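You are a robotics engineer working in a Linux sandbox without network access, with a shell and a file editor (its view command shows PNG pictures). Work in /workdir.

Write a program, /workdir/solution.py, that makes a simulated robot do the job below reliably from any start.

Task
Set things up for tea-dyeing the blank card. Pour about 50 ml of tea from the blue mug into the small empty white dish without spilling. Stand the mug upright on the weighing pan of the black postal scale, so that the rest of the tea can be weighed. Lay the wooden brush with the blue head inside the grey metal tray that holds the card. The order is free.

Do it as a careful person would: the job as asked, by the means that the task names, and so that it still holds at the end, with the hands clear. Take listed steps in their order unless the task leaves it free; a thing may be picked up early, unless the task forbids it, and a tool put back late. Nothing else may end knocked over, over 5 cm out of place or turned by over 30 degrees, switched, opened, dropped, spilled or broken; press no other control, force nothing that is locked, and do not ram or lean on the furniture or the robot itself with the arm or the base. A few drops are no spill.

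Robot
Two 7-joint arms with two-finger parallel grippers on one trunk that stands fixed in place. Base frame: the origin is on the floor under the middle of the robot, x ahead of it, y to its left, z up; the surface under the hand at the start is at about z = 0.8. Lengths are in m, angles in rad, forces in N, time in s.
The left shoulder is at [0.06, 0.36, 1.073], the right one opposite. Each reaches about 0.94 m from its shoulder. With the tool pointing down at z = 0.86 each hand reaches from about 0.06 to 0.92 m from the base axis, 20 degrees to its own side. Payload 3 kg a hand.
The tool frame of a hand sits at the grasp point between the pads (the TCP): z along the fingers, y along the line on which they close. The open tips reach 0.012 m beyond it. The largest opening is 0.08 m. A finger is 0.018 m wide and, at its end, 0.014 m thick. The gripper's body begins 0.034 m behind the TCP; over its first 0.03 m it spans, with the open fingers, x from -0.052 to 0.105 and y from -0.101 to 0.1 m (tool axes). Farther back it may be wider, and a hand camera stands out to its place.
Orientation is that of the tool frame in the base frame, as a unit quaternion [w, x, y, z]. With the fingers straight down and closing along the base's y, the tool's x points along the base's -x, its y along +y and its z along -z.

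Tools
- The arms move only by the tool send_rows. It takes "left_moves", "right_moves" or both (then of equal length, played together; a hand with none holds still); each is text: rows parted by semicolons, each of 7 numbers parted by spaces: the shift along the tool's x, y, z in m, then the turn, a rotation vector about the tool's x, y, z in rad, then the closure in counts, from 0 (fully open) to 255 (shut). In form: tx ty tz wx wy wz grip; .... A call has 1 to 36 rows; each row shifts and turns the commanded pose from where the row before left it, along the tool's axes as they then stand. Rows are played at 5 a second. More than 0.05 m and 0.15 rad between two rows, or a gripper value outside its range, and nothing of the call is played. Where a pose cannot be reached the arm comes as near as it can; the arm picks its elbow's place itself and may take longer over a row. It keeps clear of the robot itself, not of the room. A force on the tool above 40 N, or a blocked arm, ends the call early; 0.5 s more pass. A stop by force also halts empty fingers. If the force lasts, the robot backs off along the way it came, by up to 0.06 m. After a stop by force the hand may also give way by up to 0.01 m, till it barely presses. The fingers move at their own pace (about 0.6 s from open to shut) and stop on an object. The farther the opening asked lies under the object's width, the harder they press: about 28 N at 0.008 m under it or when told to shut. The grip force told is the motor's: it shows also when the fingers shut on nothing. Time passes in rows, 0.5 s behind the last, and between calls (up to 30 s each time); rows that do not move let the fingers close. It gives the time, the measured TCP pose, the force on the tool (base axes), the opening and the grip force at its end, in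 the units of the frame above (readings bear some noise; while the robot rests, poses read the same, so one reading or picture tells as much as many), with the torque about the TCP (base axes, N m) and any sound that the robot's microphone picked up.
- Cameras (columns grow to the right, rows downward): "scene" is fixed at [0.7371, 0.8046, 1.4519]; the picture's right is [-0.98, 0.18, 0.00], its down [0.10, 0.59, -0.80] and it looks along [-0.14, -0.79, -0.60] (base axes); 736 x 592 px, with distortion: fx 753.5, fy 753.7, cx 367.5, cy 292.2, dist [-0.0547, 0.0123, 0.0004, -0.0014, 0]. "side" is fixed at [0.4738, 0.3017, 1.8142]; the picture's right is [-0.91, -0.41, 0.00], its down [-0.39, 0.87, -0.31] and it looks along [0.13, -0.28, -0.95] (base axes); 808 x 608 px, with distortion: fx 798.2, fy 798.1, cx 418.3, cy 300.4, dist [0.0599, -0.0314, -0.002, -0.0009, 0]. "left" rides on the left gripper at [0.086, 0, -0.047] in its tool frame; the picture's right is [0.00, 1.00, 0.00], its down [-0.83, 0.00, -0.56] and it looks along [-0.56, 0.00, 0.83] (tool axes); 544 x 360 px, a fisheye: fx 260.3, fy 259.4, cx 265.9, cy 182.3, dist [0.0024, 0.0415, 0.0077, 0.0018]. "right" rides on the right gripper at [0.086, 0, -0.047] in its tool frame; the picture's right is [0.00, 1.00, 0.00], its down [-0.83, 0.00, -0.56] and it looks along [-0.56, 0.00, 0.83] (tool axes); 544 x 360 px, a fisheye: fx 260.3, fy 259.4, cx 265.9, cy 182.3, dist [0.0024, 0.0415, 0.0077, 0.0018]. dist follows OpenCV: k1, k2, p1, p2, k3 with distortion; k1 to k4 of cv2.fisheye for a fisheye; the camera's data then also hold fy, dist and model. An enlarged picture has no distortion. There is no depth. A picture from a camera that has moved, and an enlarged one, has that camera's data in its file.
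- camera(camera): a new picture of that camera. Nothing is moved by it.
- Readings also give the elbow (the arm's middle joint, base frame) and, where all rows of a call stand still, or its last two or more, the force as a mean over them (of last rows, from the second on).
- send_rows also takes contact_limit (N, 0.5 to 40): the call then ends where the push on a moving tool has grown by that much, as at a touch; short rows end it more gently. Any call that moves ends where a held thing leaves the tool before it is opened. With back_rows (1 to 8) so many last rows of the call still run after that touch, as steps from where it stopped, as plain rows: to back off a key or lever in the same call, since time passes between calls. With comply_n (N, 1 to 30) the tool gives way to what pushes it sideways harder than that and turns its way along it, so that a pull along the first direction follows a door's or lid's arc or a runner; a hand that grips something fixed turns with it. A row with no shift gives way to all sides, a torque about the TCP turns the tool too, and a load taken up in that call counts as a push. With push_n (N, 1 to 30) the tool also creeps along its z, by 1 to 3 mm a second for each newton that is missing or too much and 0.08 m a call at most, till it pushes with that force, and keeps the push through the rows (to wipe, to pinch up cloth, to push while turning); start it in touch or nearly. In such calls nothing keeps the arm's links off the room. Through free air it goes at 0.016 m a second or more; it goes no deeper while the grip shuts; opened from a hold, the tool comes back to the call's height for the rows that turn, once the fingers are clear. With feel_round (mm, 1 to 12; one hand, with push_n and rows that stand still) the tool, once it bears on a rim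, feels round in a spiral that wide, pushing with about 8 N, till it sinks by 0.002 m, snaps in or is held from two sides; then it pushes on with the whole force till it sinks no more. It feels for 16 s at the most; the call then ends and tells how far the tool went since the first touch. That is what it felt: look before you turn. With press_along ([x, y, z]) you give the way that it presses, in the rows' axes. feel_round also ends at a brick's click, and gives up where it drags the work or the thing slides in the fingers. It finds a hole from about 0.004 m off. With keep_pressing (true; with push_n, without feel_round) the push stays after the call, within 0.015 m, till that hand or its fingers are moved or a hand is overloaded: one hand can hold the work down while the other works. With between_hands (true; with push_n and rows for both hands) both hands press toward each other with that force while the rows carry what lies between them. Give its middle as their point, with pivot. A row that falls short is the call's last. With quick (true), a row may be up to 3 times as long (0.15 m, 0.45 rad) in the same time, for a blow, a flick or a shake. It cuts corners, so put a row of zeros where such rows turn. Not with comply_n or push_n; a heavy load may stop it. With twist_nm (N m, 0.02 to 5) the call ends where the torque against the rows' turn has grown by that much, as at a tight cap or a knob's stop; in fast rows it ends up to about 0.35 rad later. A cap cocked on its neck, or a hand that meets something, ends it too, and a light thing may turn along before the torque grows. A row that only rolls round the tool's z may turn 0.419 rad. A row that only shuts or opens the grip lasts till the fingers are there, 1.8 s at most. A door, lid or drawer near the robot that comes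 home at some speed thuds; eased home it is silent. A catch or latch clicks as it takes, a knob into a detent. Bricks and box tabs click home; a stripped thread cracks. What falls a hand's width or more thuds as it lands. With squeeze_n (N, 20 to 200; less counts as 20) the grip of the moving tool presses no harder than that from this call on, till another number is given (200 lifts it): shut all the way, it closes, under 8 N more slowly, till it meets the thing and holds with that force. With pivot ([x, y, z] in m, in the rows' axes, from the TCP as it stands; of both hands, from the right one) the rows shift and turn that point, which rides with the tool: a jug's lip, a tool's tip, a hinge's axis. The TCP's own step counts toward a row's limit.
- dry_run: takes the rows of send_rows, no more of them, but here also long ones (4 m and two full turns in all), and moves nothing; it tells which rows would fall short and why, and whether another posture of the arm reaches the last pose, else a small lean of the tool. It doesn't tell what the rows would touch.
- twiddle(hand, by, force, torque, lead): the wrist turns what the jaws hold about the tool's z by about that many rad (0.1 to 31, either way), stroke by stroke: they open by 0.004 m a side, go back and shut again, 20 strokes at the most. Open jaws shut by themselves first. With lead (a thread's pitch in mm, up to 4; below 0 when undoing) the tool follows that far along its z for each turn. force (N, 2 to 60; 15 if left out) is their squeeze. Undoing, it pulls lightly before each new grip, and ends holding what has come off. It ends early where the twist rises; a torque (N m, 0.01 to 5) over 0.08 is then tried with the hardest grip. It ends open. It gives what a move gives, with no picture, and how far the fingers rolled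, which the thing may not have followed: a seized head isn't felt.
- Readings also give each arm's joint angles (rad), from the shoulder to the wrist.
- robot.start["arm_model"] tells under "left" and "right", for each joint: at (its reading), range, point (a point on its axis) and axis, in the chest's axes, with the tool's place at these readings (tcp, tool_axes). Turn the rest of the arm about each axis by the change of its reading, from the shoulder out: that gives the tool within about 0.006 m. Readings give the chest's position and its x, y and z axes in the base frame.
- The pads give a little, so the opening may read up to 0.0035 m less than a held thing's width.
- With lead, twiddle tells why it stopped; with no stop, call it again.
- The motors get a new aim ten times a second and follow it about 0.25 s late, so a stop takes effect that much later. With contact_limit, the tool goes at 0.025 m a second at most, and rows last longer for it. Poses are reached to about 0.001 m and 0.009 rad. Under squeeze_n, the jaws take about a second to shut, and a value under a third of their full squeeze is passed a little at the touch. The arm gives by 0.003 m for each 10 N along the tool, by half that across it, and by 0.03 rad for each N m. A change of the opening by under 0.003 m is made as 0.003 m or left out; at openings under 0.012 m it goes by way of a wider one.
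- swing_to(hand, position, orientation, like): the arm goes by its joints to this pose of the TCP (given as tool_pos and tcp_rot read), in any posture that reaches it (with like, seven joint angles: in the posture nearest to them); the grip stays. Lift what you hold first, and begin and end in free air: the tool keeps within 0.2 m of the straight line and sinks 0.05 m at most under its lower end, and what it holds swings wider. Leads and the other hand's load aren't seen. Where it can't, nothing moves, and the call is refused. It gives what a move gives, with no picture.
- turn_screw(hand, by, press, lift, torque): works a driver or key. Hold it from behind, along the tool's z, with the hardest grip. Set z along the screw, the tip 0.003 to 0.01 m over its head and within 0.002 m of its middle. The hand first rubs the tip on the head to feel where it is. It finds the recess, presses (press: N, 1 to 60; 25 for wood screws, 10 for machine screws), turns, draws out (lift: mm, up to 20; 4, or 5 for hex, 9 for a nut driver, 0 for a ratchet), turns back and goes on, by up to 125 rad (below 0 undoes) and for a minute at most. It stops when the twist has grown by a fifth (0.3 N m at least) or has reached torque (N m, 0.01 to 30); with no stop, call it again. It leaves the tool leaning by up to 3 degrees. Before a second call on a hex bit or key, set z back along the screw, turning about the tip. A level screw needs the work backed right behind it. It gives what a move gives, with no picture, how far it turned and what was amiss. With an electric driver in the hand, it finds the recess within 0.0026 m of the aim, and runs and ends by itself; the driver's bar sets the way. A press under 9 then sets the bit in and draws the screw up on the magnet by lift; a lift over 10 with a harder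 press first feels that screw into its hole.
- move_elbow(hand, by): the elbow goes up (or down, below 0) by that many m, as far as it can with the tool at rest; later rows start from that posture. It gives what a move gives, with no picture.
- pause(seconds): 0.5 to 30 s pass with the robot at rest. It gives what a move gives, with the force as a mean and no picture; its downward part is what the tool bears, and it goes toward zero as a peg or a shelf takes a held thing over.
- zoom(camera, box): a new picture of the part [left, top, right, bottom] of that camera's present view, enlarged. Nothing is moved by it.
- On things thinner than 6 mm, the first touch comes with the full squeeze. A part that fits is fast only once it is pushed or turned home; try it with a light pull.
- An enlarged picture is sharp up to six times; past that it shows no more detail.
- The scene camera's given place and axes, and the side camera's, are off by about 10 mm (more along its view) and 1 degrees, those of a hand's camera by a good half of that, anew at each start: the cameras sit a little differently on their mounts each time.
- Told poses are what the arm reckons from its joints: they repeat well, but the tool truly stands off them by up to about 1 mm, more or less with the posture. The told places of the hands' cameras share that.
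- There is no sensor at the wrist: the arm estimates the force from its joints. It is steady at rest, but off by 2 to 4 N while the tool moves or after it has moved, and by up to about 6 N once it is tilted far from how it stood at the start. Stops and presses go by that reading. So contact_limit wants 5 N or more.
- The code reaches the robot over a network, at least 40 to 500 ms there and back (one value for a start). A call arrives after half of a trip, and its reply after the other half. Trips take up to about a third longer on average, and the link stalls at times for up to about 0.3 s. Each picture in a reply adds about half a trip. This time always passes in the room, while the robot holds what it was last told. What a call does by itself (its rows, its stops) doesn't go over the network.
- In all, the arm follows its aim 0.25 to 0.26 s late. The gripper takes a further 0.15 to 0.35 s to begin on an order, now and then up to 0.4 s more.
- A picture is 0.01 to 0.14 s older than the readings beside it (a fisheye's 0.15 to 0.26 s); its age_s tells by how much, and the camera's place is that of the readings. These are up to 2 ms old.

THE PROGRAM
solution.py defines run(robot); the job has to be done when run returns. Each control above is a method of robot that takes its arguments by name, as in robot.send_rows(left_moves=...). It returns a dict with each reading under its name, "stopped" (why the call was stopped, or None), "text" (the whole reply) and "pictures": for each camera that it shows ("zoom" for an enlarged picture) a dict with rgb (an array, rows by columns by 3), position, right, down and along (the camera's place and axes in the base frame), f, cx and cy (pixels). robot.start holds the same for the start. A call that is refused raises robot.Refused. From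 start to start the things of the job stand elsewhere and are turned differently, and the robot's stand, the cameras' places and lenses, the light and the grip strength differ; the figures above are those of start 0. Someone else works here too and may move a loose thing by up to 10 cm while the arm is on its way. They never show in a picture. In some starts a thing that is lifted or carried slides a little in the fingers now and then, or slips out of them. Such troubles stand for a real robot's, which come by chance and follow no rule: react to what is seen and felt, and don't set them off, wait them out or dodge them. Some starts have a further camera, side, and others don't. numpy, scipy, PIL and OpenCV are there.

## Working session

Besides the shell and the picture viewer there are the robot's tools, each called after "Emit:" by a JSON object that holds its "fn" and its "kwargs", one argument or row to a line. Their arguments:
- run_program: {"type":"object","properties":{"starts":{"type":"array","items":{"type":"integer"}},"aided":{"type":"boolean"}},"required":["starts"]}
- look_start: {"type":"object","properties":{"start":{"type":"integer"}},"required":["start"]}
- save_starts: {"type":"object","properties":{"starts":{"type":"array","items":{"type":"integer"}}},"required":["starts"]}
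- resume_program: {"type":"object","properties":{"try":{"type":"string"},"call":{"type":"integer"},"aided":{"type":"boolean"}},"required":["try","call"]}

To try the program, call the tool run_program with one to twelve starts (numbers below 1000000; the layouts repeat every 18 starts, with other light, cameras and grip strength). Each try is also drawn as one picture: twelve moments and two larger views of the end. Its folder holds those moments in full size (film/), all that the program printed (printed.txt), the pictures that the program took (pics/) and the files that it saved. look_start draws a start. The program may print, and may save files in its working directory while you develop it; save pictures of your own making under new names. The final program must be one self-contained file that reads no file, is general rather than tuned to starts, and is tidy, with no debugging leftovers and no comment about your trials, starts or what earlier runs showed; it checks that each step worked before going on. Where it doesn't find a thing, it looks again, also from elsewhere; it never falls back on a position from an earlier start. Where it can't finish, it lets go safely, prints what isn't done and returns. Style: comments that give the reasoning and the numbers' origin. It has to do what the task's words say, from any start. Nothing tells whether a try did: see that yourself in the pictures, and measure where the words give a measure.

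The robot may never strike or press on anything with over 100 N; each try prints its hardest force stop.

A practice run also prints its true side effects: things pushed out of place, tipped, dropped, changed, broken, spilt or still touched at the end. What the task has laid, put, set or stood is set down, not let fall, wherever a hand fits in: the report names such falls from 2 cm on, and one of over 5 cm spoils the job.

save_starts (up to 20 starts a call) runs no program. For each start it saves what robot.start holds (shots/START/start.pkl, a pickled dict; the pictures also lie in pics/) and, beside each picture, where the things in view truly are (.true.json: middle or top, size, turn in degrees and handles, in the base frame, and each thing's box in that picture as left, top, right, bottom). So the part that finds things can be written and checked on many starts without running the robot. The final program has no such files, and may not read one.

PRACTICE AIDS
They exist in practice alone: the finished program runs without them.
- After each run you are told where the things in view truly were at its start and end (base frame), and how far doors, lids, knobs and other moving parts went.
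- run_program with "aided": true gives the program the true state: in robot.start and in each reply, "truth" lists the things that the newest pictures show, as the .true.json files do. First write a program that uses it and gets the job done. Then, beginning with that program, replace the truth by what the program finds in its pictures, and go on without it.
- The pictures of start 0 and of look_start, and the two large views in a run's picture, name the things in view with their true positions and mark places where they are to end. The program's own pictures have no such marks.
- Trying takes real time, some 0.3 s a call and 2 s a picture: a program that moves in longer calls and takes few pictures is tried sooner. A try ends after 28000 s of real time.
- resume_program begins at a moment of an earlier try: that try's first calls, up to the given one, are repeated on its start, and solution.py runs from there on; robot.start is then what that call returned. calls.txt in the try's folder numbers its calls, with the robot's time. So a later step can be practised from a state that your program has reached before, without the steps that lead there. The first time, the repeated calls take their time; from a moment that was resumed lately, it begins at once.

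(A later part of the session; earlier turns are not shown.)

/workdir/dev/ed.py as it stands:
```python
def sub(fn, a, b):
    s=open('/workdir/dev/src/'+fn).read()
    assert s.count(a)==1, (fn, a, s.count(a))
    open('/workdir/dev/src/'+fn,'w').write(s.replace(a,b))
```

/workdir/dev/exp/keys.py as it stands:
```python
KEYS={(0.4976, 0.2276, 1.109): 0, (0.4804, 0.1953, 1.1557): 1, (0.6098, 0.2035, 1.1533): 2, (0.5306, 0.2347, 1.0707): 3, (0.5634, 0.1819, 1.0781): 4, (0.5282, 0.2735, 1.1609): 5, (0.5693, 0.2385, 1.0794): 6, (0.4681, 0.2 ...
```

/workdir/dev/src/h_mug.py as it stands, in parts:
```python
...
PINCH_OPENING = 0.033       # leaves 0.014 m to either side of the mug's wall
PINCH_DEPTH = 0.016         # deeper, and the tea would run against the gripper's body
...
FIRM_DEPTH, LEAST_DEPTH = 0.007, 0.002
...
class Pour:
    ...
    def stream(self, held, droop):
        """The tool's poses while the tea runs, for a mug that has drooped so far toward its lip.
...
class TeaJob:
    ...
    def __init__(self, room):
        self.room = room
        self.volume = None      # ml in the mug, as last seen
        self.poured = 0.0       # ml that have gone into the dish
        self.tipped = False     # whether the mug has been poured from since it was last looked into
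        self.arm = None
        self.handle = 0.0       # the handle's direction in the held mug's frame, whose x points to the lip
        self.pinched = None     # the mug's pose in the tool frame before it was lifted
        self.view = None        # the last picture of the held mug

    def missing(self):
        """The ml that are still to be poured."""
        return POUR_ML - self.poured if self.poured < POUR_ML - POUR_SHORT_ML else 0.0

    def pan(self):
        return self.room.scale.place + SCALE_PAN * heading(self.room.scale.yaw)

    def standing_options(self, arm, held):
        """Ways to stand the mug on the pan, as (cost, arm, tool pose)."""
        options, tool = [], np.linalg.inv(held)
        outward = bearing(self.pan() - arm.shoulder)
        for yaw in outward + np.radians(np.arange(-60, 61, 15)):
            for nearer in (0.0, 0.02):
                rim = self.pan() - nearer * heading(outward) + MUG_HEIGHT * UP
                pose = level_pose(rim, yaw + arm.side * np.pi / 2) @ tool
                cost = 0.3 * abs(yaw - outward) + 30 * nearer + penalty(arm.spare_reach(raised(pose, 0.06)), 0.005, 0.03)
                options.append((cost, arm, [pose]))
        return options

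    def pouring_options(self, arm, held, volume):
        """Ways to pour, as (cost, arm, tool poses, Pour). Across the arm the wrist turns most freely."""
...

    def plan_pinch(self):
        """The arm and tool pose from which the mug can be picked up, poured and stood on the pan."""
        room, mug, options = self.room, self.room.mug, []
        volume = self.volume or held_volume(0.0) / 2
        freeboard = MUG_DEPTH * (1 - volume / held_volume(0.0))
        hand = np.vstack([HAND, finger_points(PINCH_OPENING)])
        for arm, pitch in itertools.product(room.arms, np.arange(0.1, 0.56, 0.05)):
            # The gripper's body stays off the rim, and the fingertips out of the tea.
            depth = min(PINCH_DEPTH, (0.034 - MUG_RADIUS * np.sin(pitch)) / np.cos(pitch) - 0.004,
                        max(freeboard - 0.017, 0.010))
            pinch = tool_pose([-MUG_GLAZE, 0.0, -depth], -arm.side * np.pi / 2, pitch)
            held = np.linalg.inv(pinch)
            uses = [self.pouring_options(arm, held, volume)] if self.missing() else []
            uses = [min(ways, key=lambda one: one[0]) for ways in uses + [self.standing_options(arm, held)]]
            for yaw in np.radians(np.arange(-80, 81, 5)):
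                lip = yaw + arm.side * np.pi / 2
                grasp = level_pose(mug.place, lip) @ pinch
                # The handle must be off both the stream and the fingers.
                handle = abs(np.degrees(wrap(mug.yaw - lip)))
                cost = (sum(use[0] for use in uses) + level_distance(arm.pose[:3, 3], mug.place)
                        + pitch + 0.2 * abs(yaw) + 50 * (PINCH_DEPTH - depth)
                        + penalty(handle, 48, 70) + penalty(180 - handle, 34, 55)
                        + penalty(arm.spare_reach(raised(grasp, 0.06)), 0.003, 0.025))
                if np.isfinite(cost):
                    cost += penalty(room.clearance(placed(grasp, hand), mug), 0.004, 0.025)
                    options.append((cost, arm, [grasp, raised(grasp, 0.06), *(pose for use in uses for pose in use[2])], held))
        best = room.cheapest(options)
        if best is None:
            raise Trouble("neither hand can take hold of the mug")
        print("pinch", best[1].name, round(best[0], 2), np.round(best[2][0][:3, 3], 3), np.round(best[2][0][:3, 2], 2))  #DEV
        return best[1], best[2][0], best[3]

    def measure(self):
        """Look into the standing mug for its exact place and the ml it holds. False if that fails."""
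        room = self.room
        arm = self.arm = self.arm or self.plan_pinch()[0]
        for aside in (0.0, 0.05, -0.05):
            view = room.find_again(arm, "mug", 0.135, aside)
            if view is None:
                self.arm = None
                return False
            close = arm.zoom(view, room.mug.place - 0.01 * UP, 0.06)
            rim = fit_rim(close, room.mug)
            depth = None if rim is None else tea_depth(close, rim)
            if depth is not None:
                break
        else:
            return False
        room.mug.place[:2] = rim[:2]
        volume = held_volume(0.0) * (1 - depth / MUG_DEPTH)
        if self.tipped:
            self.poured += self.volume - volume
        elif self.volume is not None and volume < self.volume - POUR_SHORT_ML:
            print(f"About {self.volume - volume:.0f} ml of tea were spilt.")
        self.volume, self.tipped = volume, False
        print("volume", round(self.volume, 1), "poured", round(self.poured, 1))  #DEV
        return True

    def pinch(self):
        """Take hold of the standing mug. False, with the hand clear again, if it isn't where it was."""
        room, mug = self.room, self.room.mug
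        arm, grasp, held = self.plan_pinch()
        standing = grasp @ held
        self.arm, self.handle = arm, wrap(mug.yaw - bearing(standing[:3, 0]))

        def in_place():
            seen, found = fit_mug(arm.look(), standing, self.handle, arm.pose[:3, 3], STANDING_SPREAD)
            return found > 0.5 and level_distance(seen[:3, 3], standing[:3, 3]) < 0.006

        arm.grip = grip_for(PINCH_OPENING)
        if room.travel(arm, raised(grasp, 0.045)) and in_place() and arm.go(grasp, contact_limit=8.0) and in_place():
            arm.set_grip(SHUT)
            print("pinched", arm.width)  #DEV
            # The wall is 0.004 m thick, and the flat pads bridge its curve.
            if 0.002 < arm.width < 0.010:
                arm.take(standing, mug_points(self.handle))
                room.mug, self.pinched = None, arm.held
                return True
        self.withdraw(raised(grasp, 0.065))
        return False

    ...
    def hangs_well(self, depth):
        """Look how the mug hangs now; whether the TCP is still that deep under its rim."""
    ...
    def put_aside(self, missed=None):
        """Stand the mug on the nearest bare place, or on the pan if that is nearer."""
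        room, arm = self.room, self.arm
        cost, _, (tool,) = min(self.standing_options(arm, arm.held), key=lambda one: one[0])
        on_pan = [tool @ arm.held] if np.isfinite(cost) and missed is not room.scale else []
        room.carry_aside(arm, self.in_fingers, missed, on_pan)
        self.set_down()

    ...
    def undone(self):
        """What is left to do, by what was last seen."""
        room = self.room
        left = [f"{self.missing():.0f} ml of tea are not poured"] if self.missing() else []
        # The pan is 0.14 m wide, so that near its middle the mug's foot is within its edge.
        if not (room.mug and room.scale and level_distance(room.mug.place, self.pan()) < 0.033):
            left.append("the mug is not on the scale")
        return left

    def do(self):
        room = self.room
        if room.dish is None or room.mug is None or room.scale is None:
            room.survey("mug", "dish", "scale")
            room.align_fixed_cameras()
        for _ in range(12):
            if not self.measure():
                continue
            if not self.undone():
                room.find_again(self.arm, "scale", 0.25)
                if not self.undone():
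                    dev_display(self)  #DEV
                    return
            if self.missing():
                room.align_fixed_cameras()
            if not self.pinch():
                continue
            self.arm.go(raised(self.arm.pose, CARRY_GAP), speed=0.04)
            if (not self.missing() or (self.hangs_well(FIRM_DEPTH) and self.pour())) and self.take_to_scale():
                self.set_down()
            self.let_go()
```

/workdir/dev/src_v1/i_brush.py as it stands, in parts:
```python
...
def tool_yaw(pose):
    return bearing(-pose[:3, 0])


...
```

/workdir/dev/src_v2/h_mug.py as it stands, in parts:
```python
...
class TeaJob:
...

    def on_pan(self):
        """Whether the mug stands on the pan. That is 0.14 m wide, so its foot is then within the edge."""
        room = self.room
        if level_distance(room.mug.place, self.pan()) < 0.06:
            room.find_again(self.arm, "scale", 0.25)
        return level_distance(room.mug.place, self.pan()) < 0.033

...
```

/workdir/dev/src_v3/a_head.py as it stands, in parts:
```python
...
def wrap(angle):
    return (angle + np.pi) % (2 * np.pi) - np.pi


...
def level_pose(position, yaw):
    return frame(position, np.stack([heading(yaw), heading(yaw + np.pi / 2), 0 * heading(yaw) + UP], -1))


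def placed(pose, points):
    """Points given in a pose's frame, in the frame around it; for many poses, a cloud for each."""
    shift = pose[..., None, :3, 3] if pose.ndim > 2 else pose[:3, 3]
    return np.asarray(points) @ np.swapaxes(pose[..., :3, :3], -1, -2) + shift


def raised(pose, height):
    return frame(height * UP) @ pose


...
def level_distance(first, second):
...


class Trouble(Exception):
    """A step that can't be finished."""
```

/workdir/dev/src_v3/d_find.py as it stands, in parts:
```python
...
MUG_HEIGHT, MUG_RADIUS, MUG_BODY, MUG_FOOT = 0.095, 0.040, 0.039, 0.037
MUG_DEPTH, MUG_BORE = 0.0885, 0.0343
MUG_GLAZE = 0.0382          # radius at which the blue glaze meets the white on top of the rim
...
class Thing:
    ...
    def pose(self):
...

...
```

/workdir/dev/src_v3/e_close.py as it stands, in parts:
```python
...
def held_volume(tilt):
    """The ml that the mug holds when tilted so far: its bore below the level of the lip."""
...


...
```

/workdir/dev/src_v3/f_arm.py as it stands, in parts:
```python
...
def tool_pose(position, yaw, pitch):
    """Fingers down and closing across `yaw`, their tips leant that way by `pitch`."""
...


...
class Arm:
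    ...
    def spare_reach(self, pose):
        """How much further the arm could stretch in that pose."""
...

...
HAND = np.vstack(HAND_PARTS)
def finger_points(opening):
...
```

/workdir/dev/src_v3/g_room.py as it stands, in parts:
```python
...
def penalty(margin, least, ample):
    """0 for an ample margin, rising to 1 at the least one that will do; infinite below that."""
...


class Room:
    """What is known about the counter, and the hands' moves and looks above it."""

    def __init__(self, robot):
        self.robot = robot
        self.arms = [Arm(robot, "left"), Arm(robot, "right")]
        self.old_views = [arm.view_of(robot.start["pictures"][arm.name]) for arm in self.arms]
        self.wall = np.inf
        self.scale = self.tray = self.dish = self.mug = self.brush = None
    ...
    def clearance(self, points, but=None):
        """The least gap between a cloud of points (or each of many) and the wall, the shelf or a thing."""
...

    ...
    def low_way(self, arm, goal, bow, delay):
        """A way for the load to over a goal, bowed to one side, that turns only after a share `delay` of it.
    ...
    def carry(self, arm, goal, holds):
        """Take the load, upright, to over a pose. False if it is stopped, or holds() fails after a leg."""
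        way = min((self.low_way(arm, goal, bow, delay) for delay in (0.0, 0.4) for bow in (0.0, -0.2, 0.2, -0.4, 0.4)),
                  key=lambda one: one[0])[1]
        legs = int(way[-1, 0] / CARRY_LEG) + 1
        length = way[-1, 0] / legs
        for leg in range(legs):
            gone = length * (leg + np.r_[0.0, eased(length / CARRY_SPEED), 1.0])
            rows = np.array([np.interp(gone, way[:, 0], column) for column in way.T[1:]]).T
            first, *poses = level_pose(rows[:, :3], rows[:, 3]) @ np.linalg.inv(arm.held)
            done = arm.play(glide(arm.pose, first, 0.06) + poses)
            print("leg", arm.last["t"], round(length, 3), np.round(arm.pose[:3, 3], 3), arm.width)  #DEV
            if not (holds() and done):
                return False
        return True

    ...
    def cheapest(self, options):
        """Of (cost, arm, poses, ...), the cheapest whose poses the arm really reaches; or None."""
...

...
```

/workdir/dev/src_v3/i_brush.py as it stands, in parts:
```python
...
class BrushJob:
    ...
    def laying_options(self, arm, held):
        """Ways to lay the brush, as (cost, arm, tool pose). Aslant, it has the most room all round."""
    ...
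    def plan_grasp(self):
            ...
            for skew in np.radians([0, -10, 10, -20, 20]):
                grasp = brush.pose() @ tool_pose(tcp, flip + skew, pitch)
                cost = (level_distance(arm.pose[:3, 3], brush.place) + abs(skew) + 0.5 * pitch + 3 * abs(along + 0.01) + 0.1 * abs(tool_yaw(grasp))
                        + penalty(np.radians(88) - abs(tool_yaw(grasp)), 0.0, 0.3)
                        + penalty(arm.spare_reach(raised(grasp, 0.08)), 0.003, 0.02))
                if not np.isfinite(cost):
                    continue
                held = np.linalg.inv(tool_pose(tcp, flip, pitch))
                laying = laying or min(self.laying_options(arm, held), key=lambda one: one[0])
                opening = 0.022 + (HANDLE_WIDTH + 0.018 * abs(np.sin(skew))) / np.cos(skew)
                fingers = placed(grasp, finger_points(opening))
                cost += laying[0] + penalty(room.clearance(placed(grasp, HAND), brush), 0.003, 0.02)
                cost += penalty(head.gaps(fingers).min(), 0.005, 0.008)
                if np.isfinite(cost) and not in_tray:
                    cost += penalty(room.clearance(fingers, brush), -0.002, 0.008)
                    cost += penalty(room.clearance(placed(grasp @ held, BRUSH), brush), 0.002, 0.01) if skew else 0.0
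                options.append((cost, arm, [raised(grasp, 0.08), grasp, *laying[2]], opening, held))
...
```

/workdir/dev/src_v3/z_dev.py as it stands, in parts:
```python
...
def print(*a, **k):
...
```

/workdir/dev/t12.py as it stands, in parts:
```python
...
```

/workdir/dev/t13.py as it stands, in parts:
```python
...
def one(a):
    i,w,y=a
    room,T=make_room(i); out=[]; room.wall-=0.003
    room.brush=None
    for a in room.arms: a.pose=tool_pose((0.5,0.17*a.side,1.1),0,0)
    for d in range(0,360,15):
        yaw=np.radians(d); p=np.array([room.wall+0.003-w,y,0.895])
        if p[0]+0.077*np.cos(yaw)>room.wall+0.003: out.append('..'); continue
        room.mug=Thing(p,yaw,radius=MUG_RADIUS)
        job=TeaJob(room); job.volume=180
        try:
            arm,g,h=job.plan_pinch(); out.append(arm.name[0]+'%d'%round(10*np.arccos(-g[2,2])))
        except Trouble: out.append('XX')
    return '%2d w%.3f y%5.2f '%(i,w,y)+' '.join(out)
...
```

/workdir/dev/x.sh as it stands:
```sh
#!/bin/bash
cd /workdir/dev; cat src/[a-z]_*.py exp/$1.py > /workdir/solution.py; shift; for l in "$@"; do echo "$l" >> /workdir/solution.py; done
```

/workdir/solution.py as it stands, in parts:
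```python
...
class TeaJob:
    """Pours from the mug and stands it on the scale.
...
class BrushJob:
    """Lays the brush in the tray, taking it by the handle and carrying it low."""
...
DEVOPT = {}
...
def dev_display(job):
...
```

```bash
cd /workdir/dev && cat ed.py && python3 - <<'EOF'
from ed import sub
f='h_mug.py'
s=open('src/'+f).read()
a=s.index('    def plan_pinch(self):'); b=s.index('    def measure(self):')
s=s[:a]+'''    def plan_pinch(self):
        """The arm, its tool pose, the mug's pose in the tool, and whether it will be poured from that hold.

        Where the wall or the handle leaves no hold to pour from, any hold will do to bring the mug
        out onto the pan, which has room all round for a better one.
        """
        room, mug, carrying, pouring = self.room, self.room.mug, [], []
        volume = self.volume or held_volume(0.0) / 2
        freeboard = MUG_DEPTH * (1 - volume / held_volume(0.0))
        hand = np.vstack([HAND, finger_points(PINCH_OPENING)])
        for arm, side, pitch in itertools.product(room.arms, (1, -1), np.arange(0.1, 0.56, 0.05)):
            # The gripper's body stays off the rim, and the fingertips out of the tea.
            depth = min(PINCH_DEPTH, (0.034 - MUG_RADIUS * np.sin(pitch)) / np.cos(pitch) - 0.004,
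                        max(freeboard - 0.017, 0.010))
            pinch = tool_pose([-MUG_GLAZE, 0.0, -depth], -side * np.pi / 2, pitch)
            held = np.linalg.inv(pinch)
            stand = least_costly(self.standing_options(arm, held))
            pour = self.missing() and side == arm.side and least_costly(self.pouring_options(arm, held, volume))
            for yaw in np.radians(np.arange(-80, 81, 5)):
                lip = yaw + side * np.pi / 2
                grasp = level_pose(mug.place, lip) @ pinch
                # The handle must be off the fingers and, in a pour, off the stream.
                handle = abs(np.degrees(wrap(mug.yaw - lip)))
                cost = (stand[0] + level_distance(arm.pose[:3, 3], mug.place) + pitch + 0.2 * abs(yaw)
                        + 50 * (PINCH_DEPTH - depth) + penalty(180 - handle, 34, 55)
                        + penalty(arm.spare_reach(raised(grasp, 0.06)), 0.003, 0.025))
                if np.isfinite(cost):
                    cost += penalty(room.clearance(placed(grasp, hand), mug), 0.004, 0.025)
                    poses = [grasp, raised(grasp, 0.06)]
                    carrying.append((cost, arm, poses + stand[2], held, False))
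                    if pour:
                        cost += pour[0] + penalty(handle, 48, 70)
                        pouring.append((cost, arm, poses + pour[2] + stand[2], held, True))
        best = room.cheapest(pouring) or room.cheapest(carrying)
        if best is None:
            raise Trouble("neither hand can take hold of the mug")
        print("pinch", best[1].name, round(best[0], 2), np.round(best[2][0][:3, 3], 3), np.round(best[2][0][:3, 2], 2), best[4])  #DEV
        return best[1], best[2][0], best[3], best[4]

'''+s[b:]
open('src/'+f,'w').write(s)
sub(f,'pose = level_pose(rim, yaw + arm.side * np.pi / 2) @ tool','pose = level_pose(rim, yaw - tool_yaw(tool)) @ tool')
sub(f,'''        arm, grasp, held = self.plan_pinch()
''','''        arm, grasp, held, self.pouring = self.plan_pinch()
        if self.on_pan() and not self.pouring:
            raise Trouble("neither hand can pour from the mug")
''')
sub(f,'''        self.view = None        # the last''','''        self.pouring = False    # whether it was pinched to be poured from
        self.view = None        # the last''')
sub(f,'''        room = self.room
        left = [f"{self.missing():.0f} ml of tea are not poured"] if self.missing() else []
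        # The pan is 0.14 m wide, so that near its middle the mug's foot is within its edge.
        if not (room.mug and room.scale and level_distance(room.mug.place, self.pan()) < 0.033):
            left.append("the mug is not on the scale")
        return left
''','''        left = [f"{self.missing():.0f} ml of tea are not poured"] if self.missing() else []
        return left if self.on_pan() else left + ["the mug is not on the scale"]
''')
sub(f,'''    def standing_options(self''','''    def on_pan(self):
        """The pan is 0.14 m wide, so that near its middle the mug's foot is within its edge."""
        return self.room.mug and self.room.scale and level_distance(self.room.mug.place, self.pan()) < 0.033

    def standing_options(self''')
sub(f,'if (not self.missing() or (self.hangs_well(FIRM_DEPTH) and self.pour())) and','if (not self.pouring or (self.hangs_well(FIRM_DEPTH) and self.pour())) and')
sub(f,'min(self.standing_options(arm, arm.held), key=lambda one: one[0])','least_costly(self.standing_options(arm, arm.held))')
sub('i_brush.py','min(self.laying_options(arm, held), key=lambda one: one[0])','least_costly(self.laying_options(arm, held))')
sub('g_room.py','''        way = min((self.low_way(arm, goal, bow, delay) for delay in (0.0, 0.4) for bow in (0.0, -0.2, 0.2, -0.4, 0.4)),
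                  key=lambda one: one[0])[1]
''','''        _, way = least_costly(self.low_way(arm, goal, bow, delay)
                              for delay in (0.0, 0.4) for bow in (0.0, -0.2, 0.2, -0.4, 0.4))
''')
sub('g_room.py','''class Room:''','''def least_costly(options):
    """The best of tuples that begin with their cost."""
    return min(options, key=lambda one: one[0])


class Room:''')
EOF
sed -i 's/arm,g,h=job.plan_pinch(); out.append(arm.name\[0\]/arm,g,h,k=job.plan_pinch(); out.append((arm.name[0] if k else arm.name[0].upper())/' t12.py t13.py; python3 t13.py; ls exp; cat src/b_view.py
```

```text
def sub(fn, a, b):
    s=open('/workdir/dev/src/'+fn).read()
    assert s.count(a)==1, (fn, a, s.count(a))
    open('/workdir/dev/src/'+fn,'w').write(s.replace(a,b))
                  0  1  3  4  6  7  9 10 12 13 15 16 18 19 21 22 24 25 27 28 30 31 33 34
16 w0.048 y 0.20 .. .. .. .. L4 L4 L4 l5 l4 l4 l4 l4 l4 l4 l4 l4 l5 L4 l5 l4 l4 .. .. ..
16 w0.048 y 0.05 .. .. .. .. L5 L5 L5 l5 l5 l5 l5 l5 l5 l5 l5 l5 L5 L5 l5 l5 l5 .. .. ..
16 w0.048 y-0.15 .. .. .. .. r4 r4 r5 XX r5 r4 r4 r4 r4 r4 r4 r4 r4 r5 R4 R4 R4 .. .. ..
16 w0.056 y 0.20 .. .. .. l5 L4 L4 L4 l4 l4 l4 l4 l4 l4 l4 l4 l4 l5 L3 l4 l4 l4 l4 .. ..
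16 w0.056 y 0.05 .. .. .. l5 L4 L4 L4 l4 l4 l4 l4 l4 l4 l5 l5 l5 l5 L4 l4 l4 l4 l4 .. ..
16 w0.056 y-0.15 .. .. .. r4 r4 r4 r4 R5 r5 r4 r4 r4 r4 r4 r4 r4 r4 r4 R4 R4 R4 r5 .. ..
16 w0.070 y 0.20 .. .. l3 l4 l4 l4 l4 l4 l3 l3 l2 l2 l2 l2 l2 l3 l4 l4 l4 l3 l3 l2 l2 ..
16 w0.070 y 0.05 .. .. l5 r5 r5 r5 l4 l4 l4 l4 l4 l4 l4 l4 l4 l5 r5 l4 l4 l4 l4 l4 l4 ..
16 w0.070 y-0.15 .. .. r4 r4 r4 r4 r4 r4 r4 r4 r4 r4 r4 r4 r4 r4 r4 r4 r3 R4 r4 r4 r4 ..
 4 w0.048 y 0.20 .. .. .. .. L4 L4 L4 l5 l4 l4 l4 l4 l4 l4 l4 l4 l5 L4 l5 l4 l4 .. .. ..
 4 w0.048 y 0.05 .. .. .. .. r5 r5 r5 l5 l4 l4 l4 l4 l4 l4 l4 l4 r5 r5 l5 l4 l4 .. .. ..
 4 w0.048 y-0.15 .. .. .. .. r4 r4 r5 R4 r5 r4 r4 r4 r4 r4 r4 r4 r4 r5 R4 R4 R4 .. .. ..
 4 w0.056 y 0.20 .. .. .. l5 L4 L4 L4 l4 l4 l4 l4 l4 l4 l4 l4 l4 l5 L3 l4 l4 l4 l4 .. ..
 4 w0.056 y 0.05 .. .. .. r5 r5 r4 r4 l4 l4 l4 l4 l4 l4 l4 l4 l4 r4 r4 l4 l4 l4 l4 .. ..
 4 w0.056 y-0.15 .. .. .. r3 r3 r4 r4 R4 r5 r4 r4 r3 r3 r3 r3 r3 r4 r4 R3 R3 R3 r5 .. ..
 4 w0.070 y 0.20 .. .. l3 l4 l4 l4 l4 l4 l3 l3 l2 l1 l1 l1 l1 l3 l4 l4 l4 l3 l3 l2 l1 ..
 4 w0.070 y 0.05 .. .. l3 r4 r4 r4 r4 l4 l3 l3 l2 l2 l2 l2 l3 l3 r4 r4 l4 l3 l3 l2 l2 ..
 4 w0.070 y-0.15 .. .. r1 r1 r1 r2 r4 r4 r4 r3 r1 r1 r1 r1 r1 r1 r2 r4 r4 r4 r4 r4 r3 ..
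75.14975476264954
keys.py
pour2.py
pourexp.py
slip1.py
slip2.py
slip3.py
slip4.py
stamp.py
# ------------------------------------------------------------------ pictures

class View:
    """A camera's picture. `hiding` lists clouds of points that block the sight. For a hand's
    camera, `mount` is its shift and turn off its told place, and `opening` that of the fingers."""

    def __init__(self, picture, hiding=(), mount=np.zeros(6), opening=None):
        self.picture, self.hiding, self.mount, self.opening = picture, hiding, mount, opening
        self.rgb = np.asarray(picture["rgb"], np.float32)
        axes = np.array([picture["right"], picture["down"], picture["along"]], float).T
        axes = Rotation.from_matrix(axes).as_matrix()
        self.position = np.array(picture["position"], float) + axes @ mount[:3]
        self.axes = axes @ turn(mount[3:])
        self.focal = np.array([picture["f"], picture.get("fy", picture["f"])], float)
        self.centre = np.array([picture["cx"], picture["cy"]], float)
        self.fisheye = picture.get("model") == "fisheye"

    def pixels(self, points):
        local = (np.asarray(points, float) - self.position) @ self.axes
        if self.fisheye:
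            across = np.hypot(local[..., 0], local[..., 1]) + 1e-12
            angle = np.arctan2(across, local[..., 2])
            bent = angle * np.polyval([*self.picture["dist"][3::-1], 1.0], angle ** 2)
            flat = local[..., :2] * (bent / across)[..., None]
        else:
            flat = local[..., :2] / np.maximum(local[..., 2:], 1e-4)
        return flat * self.focal + self.centre

    def shows(self, pixels, margin=2):
        rows, columns = self.rgb.shape[:2]
        return ((pixels >= margin) & (pixels <= np.array([columns, rows]) - 1 - margin)).all(-1)

    def zoom(self, robot, camera, place, radius):
        """An enlarged picture of what lies within `radius` of a place; None if that is out of view."""
        middle = self.pixels(place)
        half = self.focal[0] * radius / np.linalg.norm(place - self.position)
        box = np.clip([middle - half, middle + half], 0, self.rgb.shape[1::-1]).astype(int)
        if np.ptp(box, axis=0).min() < half:
            return None
        picture = robot.zoom(camera=camera, box=box.ravel().tolist())["pictures"]["zoom"]
        return View(picture, self.hiding, self.mount, self.opening)

    def shadow(self, clouds):
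        """An image that is 1 where the convex hulls of these clouds of points cover it."""
        covered = np.zeros(self.rgb.shape[:2], np.float32)
        for points in clouds:
            corners = np.clip(np.rint(self.pixels(points)), -5000, 5000).astype(np.int32)
            cv2.fillConvexPoly(covered, cv2.convexHull(corners), 1.0)
        return covered

    def brightness(self):
        """Log brightness: a step in it means the same in shade and in full light."""
        return np.log(self.rgb.mean(-1) + 12.0)

    def balanced(self):
        """The picture with the light's colour cast taken out."""
        rgb = cv2.GaussianBlur(self.rgb, (0, 0), 0.6)
        logs = np.log(rgb + 8.0)
        level = logs.mean(-1)
        # The room is white and grey for the most part; burnt-out pixels no longer show the cast.
        plain = (level > np.percentile(level, 40)) & (self.rgb.max(-1) < 250) & (np.ptp(logs, axis=-1) < 0.4)
        cast = np.median((logs - level[..., None])[plain], 0) if plain.any() else 0.0
        return np.exp(logs - cast) - 8.0

    def blueness(self):
        return self.balanced[..., 2] - self.balanced[..., 0]

    def colours(self):
        """Images that are 1 where a pixel has that colour, by the ratios of red, green and blue."""
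        red, green, blue = np.moveaxis(np.log(self.balanced + 8.0), -1, 0)
        masks = {"blue": (blue - red > 0.33) & (green - red > 0.0) & (blue - green > 0.15),
                 "wood": (red - blue > 0.5) & (red - green > 0.15) & (green - blue > 0.2),
                 "purple": (blue - green > 0.35) & (red - green > 0.15),
                 "green": (green - red > 0.25) & (green - blue > 0.2),
                 "red": (red - green > 0.5) & (np.abs(green - blue) < 0.25)}
        return {name: mask.astype(np.float32) for name, mask in masks.items()}


def sample(image, pixels):
    """The image's values at an array of pixel places (of any shape)."""
    at = [pixels[..., 1], pixels[..., 0]]
    if image.ndim == 2:
        return ndimage.map_coordinates(image, at, order=1, mode="nearest")
    return np.stack([sample(image[..., k], pixels) for k in range(image.shape[2])], -1)


def outline_in_picture(view, outline):
    """An outline is (points, tangents, outward). Gives its pixels and outward unit normals."""
    points, tangents, outward = outline
    pixels = view.pixels(points)
    along = unit(view.pixels(points + 1e-4 * tangents) - pixels)
    normals = np.stack([along[..., 1], -along[..., 0]], -1)
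    side = ((view.pixels(points + 1e-4 * outward) - pixels) * normals).sum(-1)
    return pixels, normals * np.where(side < 0, -1.0, 1.0)[..., None]


def fit_outline(view, image, model, start, spread, reaches, floor, polarity=1):
    """Fit model(parameters) -> outline to the edges of an image.

    Each round looks `reach` pixels to either side of every outline point for the steepest step
    (rising outward with polarity 1, of either sign with 0) and solves for the parameters, which
    are held near `start` within `spread`. Gives them, and for each point whether it lies on a
    step of at least `floor` a pixel.
    """
    start, spread = np.array(start, float), np.array(spread, float)
    found = start.copy()
    for reach in reaches:
        pixels, normals = outline_in_picture(view, model(found))
        offsets = np.arange(-reach - 1, reach + 1.01, 0.5)
        profile = sample(image, pixels[:, None] + offsets[:, None] * normals[:, None])
        slope = np.gradient(profile, 0.5, axis=1)
        slope = np.abs(slope) if polarity == 0 else polarity * slope
        slope = ndimage.gaussian_filter1d(slope, 1.0, axis=1, mode="nearest")
        best = slope[:, 1:-1].argmax(1) + 1
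        before, peak, after = (slope[np.arange(len(best)), best + k] for k in (-1, 0, 1))
        fraction = np.clip(0.5 * (after - before) / np.maximum(2 * peak - before - after, 1e-9), -1, 1)
        edges = pixels + (offsets[best] + 0.5 * fraction)[:, None] * normals
        usable = (peak > floor) & view.shows(edges)

        def misfit(scaled):
            return ((view.pixels(model(start + scaled * spread)[0]) - edges) * normals).sum(-1)

        def residuals(scaled, width=max(0.5, reach / 4)):
            # Cauchy weighting of the edges alone: stray edges count little, the prior in full.
            off = misfit(scaled)[usable]
            return np.r_[np.sign(off) * 2 * width * np.sqrt(np.log1p((off / width) ** 2)), scaled]

        scaled = least_squares(residuals, (found - start) / spread, max_nfev=15).x
        found = start + scaled * spread
    return found, usable & (np.abs(misfit(scaled)) < max(1.0, reaches[-1] / 2))
```

```bash
cd /workdir/dev && head -c 600 exp/keys.py; echo; cat exp/stamp.py | head -20
```

```text
KEYS={(0.4976, 0.2276, 1.109): 0, (0.4804, 0.1953, 1.1557): 1, (0.6098, 0.2035, 1.1533): 2, (0.5306, 0.2347, 1.0707): 3, (0.5634, 0.1819, 1.0781): 4, (0.5282, 0.2735, 1.1609): 5, (0.5693, 0.2385, 1.0794): 6, (0.4681, 0.2583, 1.1239): 7, (0.4599, 0.301, 1.0614): 8, (0.5269, 0.2824, 1.159): 9, (0.4749, 0.3037, 1.0895): 10, (0.565, 0.2242, 1.1644): 11, (0.6179, 0.3262, 1.1124): 12, (0.5412, 0.3266, 1.0952): 13, (0.5674, 0.2071, 1.1649): 14, (0.5763, 0.2251, 1.1509): 15, (0.6043, 0.3359, 1.1583): 16, (0.458, 0.1591, 1.162): 17, (0.5523, 0.2774, 1.1574): 18, (0.544, 0.2262, 1.0917): 19, (0.598, 0.1
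def stream(self, held, droop):
    deepest = np.maximum.accumulate(self.tilts) - self.tilts[0]
    tilts = self.tilts + 0.75 * np.clip(droop, 0.0, 0.1) * deepest / deepest[-1]
    az0, out = self.azimuth, []
    share = np.clip((np.arange(len(tilts)) - 7) / (len(tilts) - 14), 0, 1)
    share = share ** 2 * (3 - 2 * share)
    for tilt, s in zip(tilts, share):
        self.azimuth = az0 + 0.6 * s
        out += self.tools([tilt], held)
    DEVOPT['marks'] = (az0, self.azimuth)
    return out
Pour.stream = stream
```

```bash
cd /workdir/dev && cat > exp/fall.py <<'EOF'
DEVOPT.update(record=True, display=True)
exec(open('/dev/null').read()) if False else None
TESTS = {4: 'carry', 9: 'carrym', 1: 'dish', 6: 'scale', 10: 'tray', 12: 'mug', 14: 'double', 17: 'double'}
_run = run
def run(robot):
    import types
    key = KEYS[tuple(robot.start["left_tool_pos"])]
    test = TESTS.get(key, '')
    print('TEST', key, test)
    state = {'n': 0}
    if test.startswith('carry'):
        ch = Room.cheapest
        def cheapest(self, options):
            if options and len(options[0]) == 5 and isinstance(options[0][4], bool) and level_distance(self.mug.place, self.scale.place) > 0.06:
                options = [o for o in options if not o[4]]
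                if test == 'carrym':
                    options = [o for o in options if tool_yaw(np.linalg.inv(o[3])) * o[1].side > 0]
            return ch(self, options)
        Room.cheapest = cheapest
    if test in ('dish', 'scale'):
        pi = TeaJob.pinch
        def pinch(self):
            r = pi(self)
            if r and not state['n']:
                state['n'] = 1
                getattr(self.room, test).place += (0.06, -0.03, 0) if test == 'dish' else (0.03, 0.05, 0)
            return r
        TeaJob.pinch = pinch
    if test == 'mug':
        pi = TeaJob.pinch
        def pinch(self):
            if not state['n']:
                state['n'] = 1
                self.room.mug.place += (-0.03, 0.04, 0)
            return pi(self)
        TeaJob.pinch = pinch
    if test == 'tray':
        tt = BrushJob.take_to_tray
        def take_to_tray(self):
            if not state['n']:
                state['n'] = 1
                self.room.tray.place += (0.03, 0.06, 0)
            return tt(self)
        BrushJob.take_to_tray = take_to_tray
    if test == 'double':
        me = TeaJob.measure
        def measure(self):
            r = me(self)
            if self.poured > 30 and not state['n']:
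                state['n'] = 1
                dev_display(self)
                self.poured = 0.0
            return r
        TeaJob.measure = measure
    DEVOPT['skip'] = 'TeaJob' if test == 'tray' else 'BrushJob'
    _run(robot)
EOF
sed -i '2d' exp/fall.py; cat exp/keys.py exp/fall.py > exp/fallk.py; ./x.sh fallk; python3 -m pyflakes ../solution.py | head
```

```text
python3.13: No module named pyflakes
```

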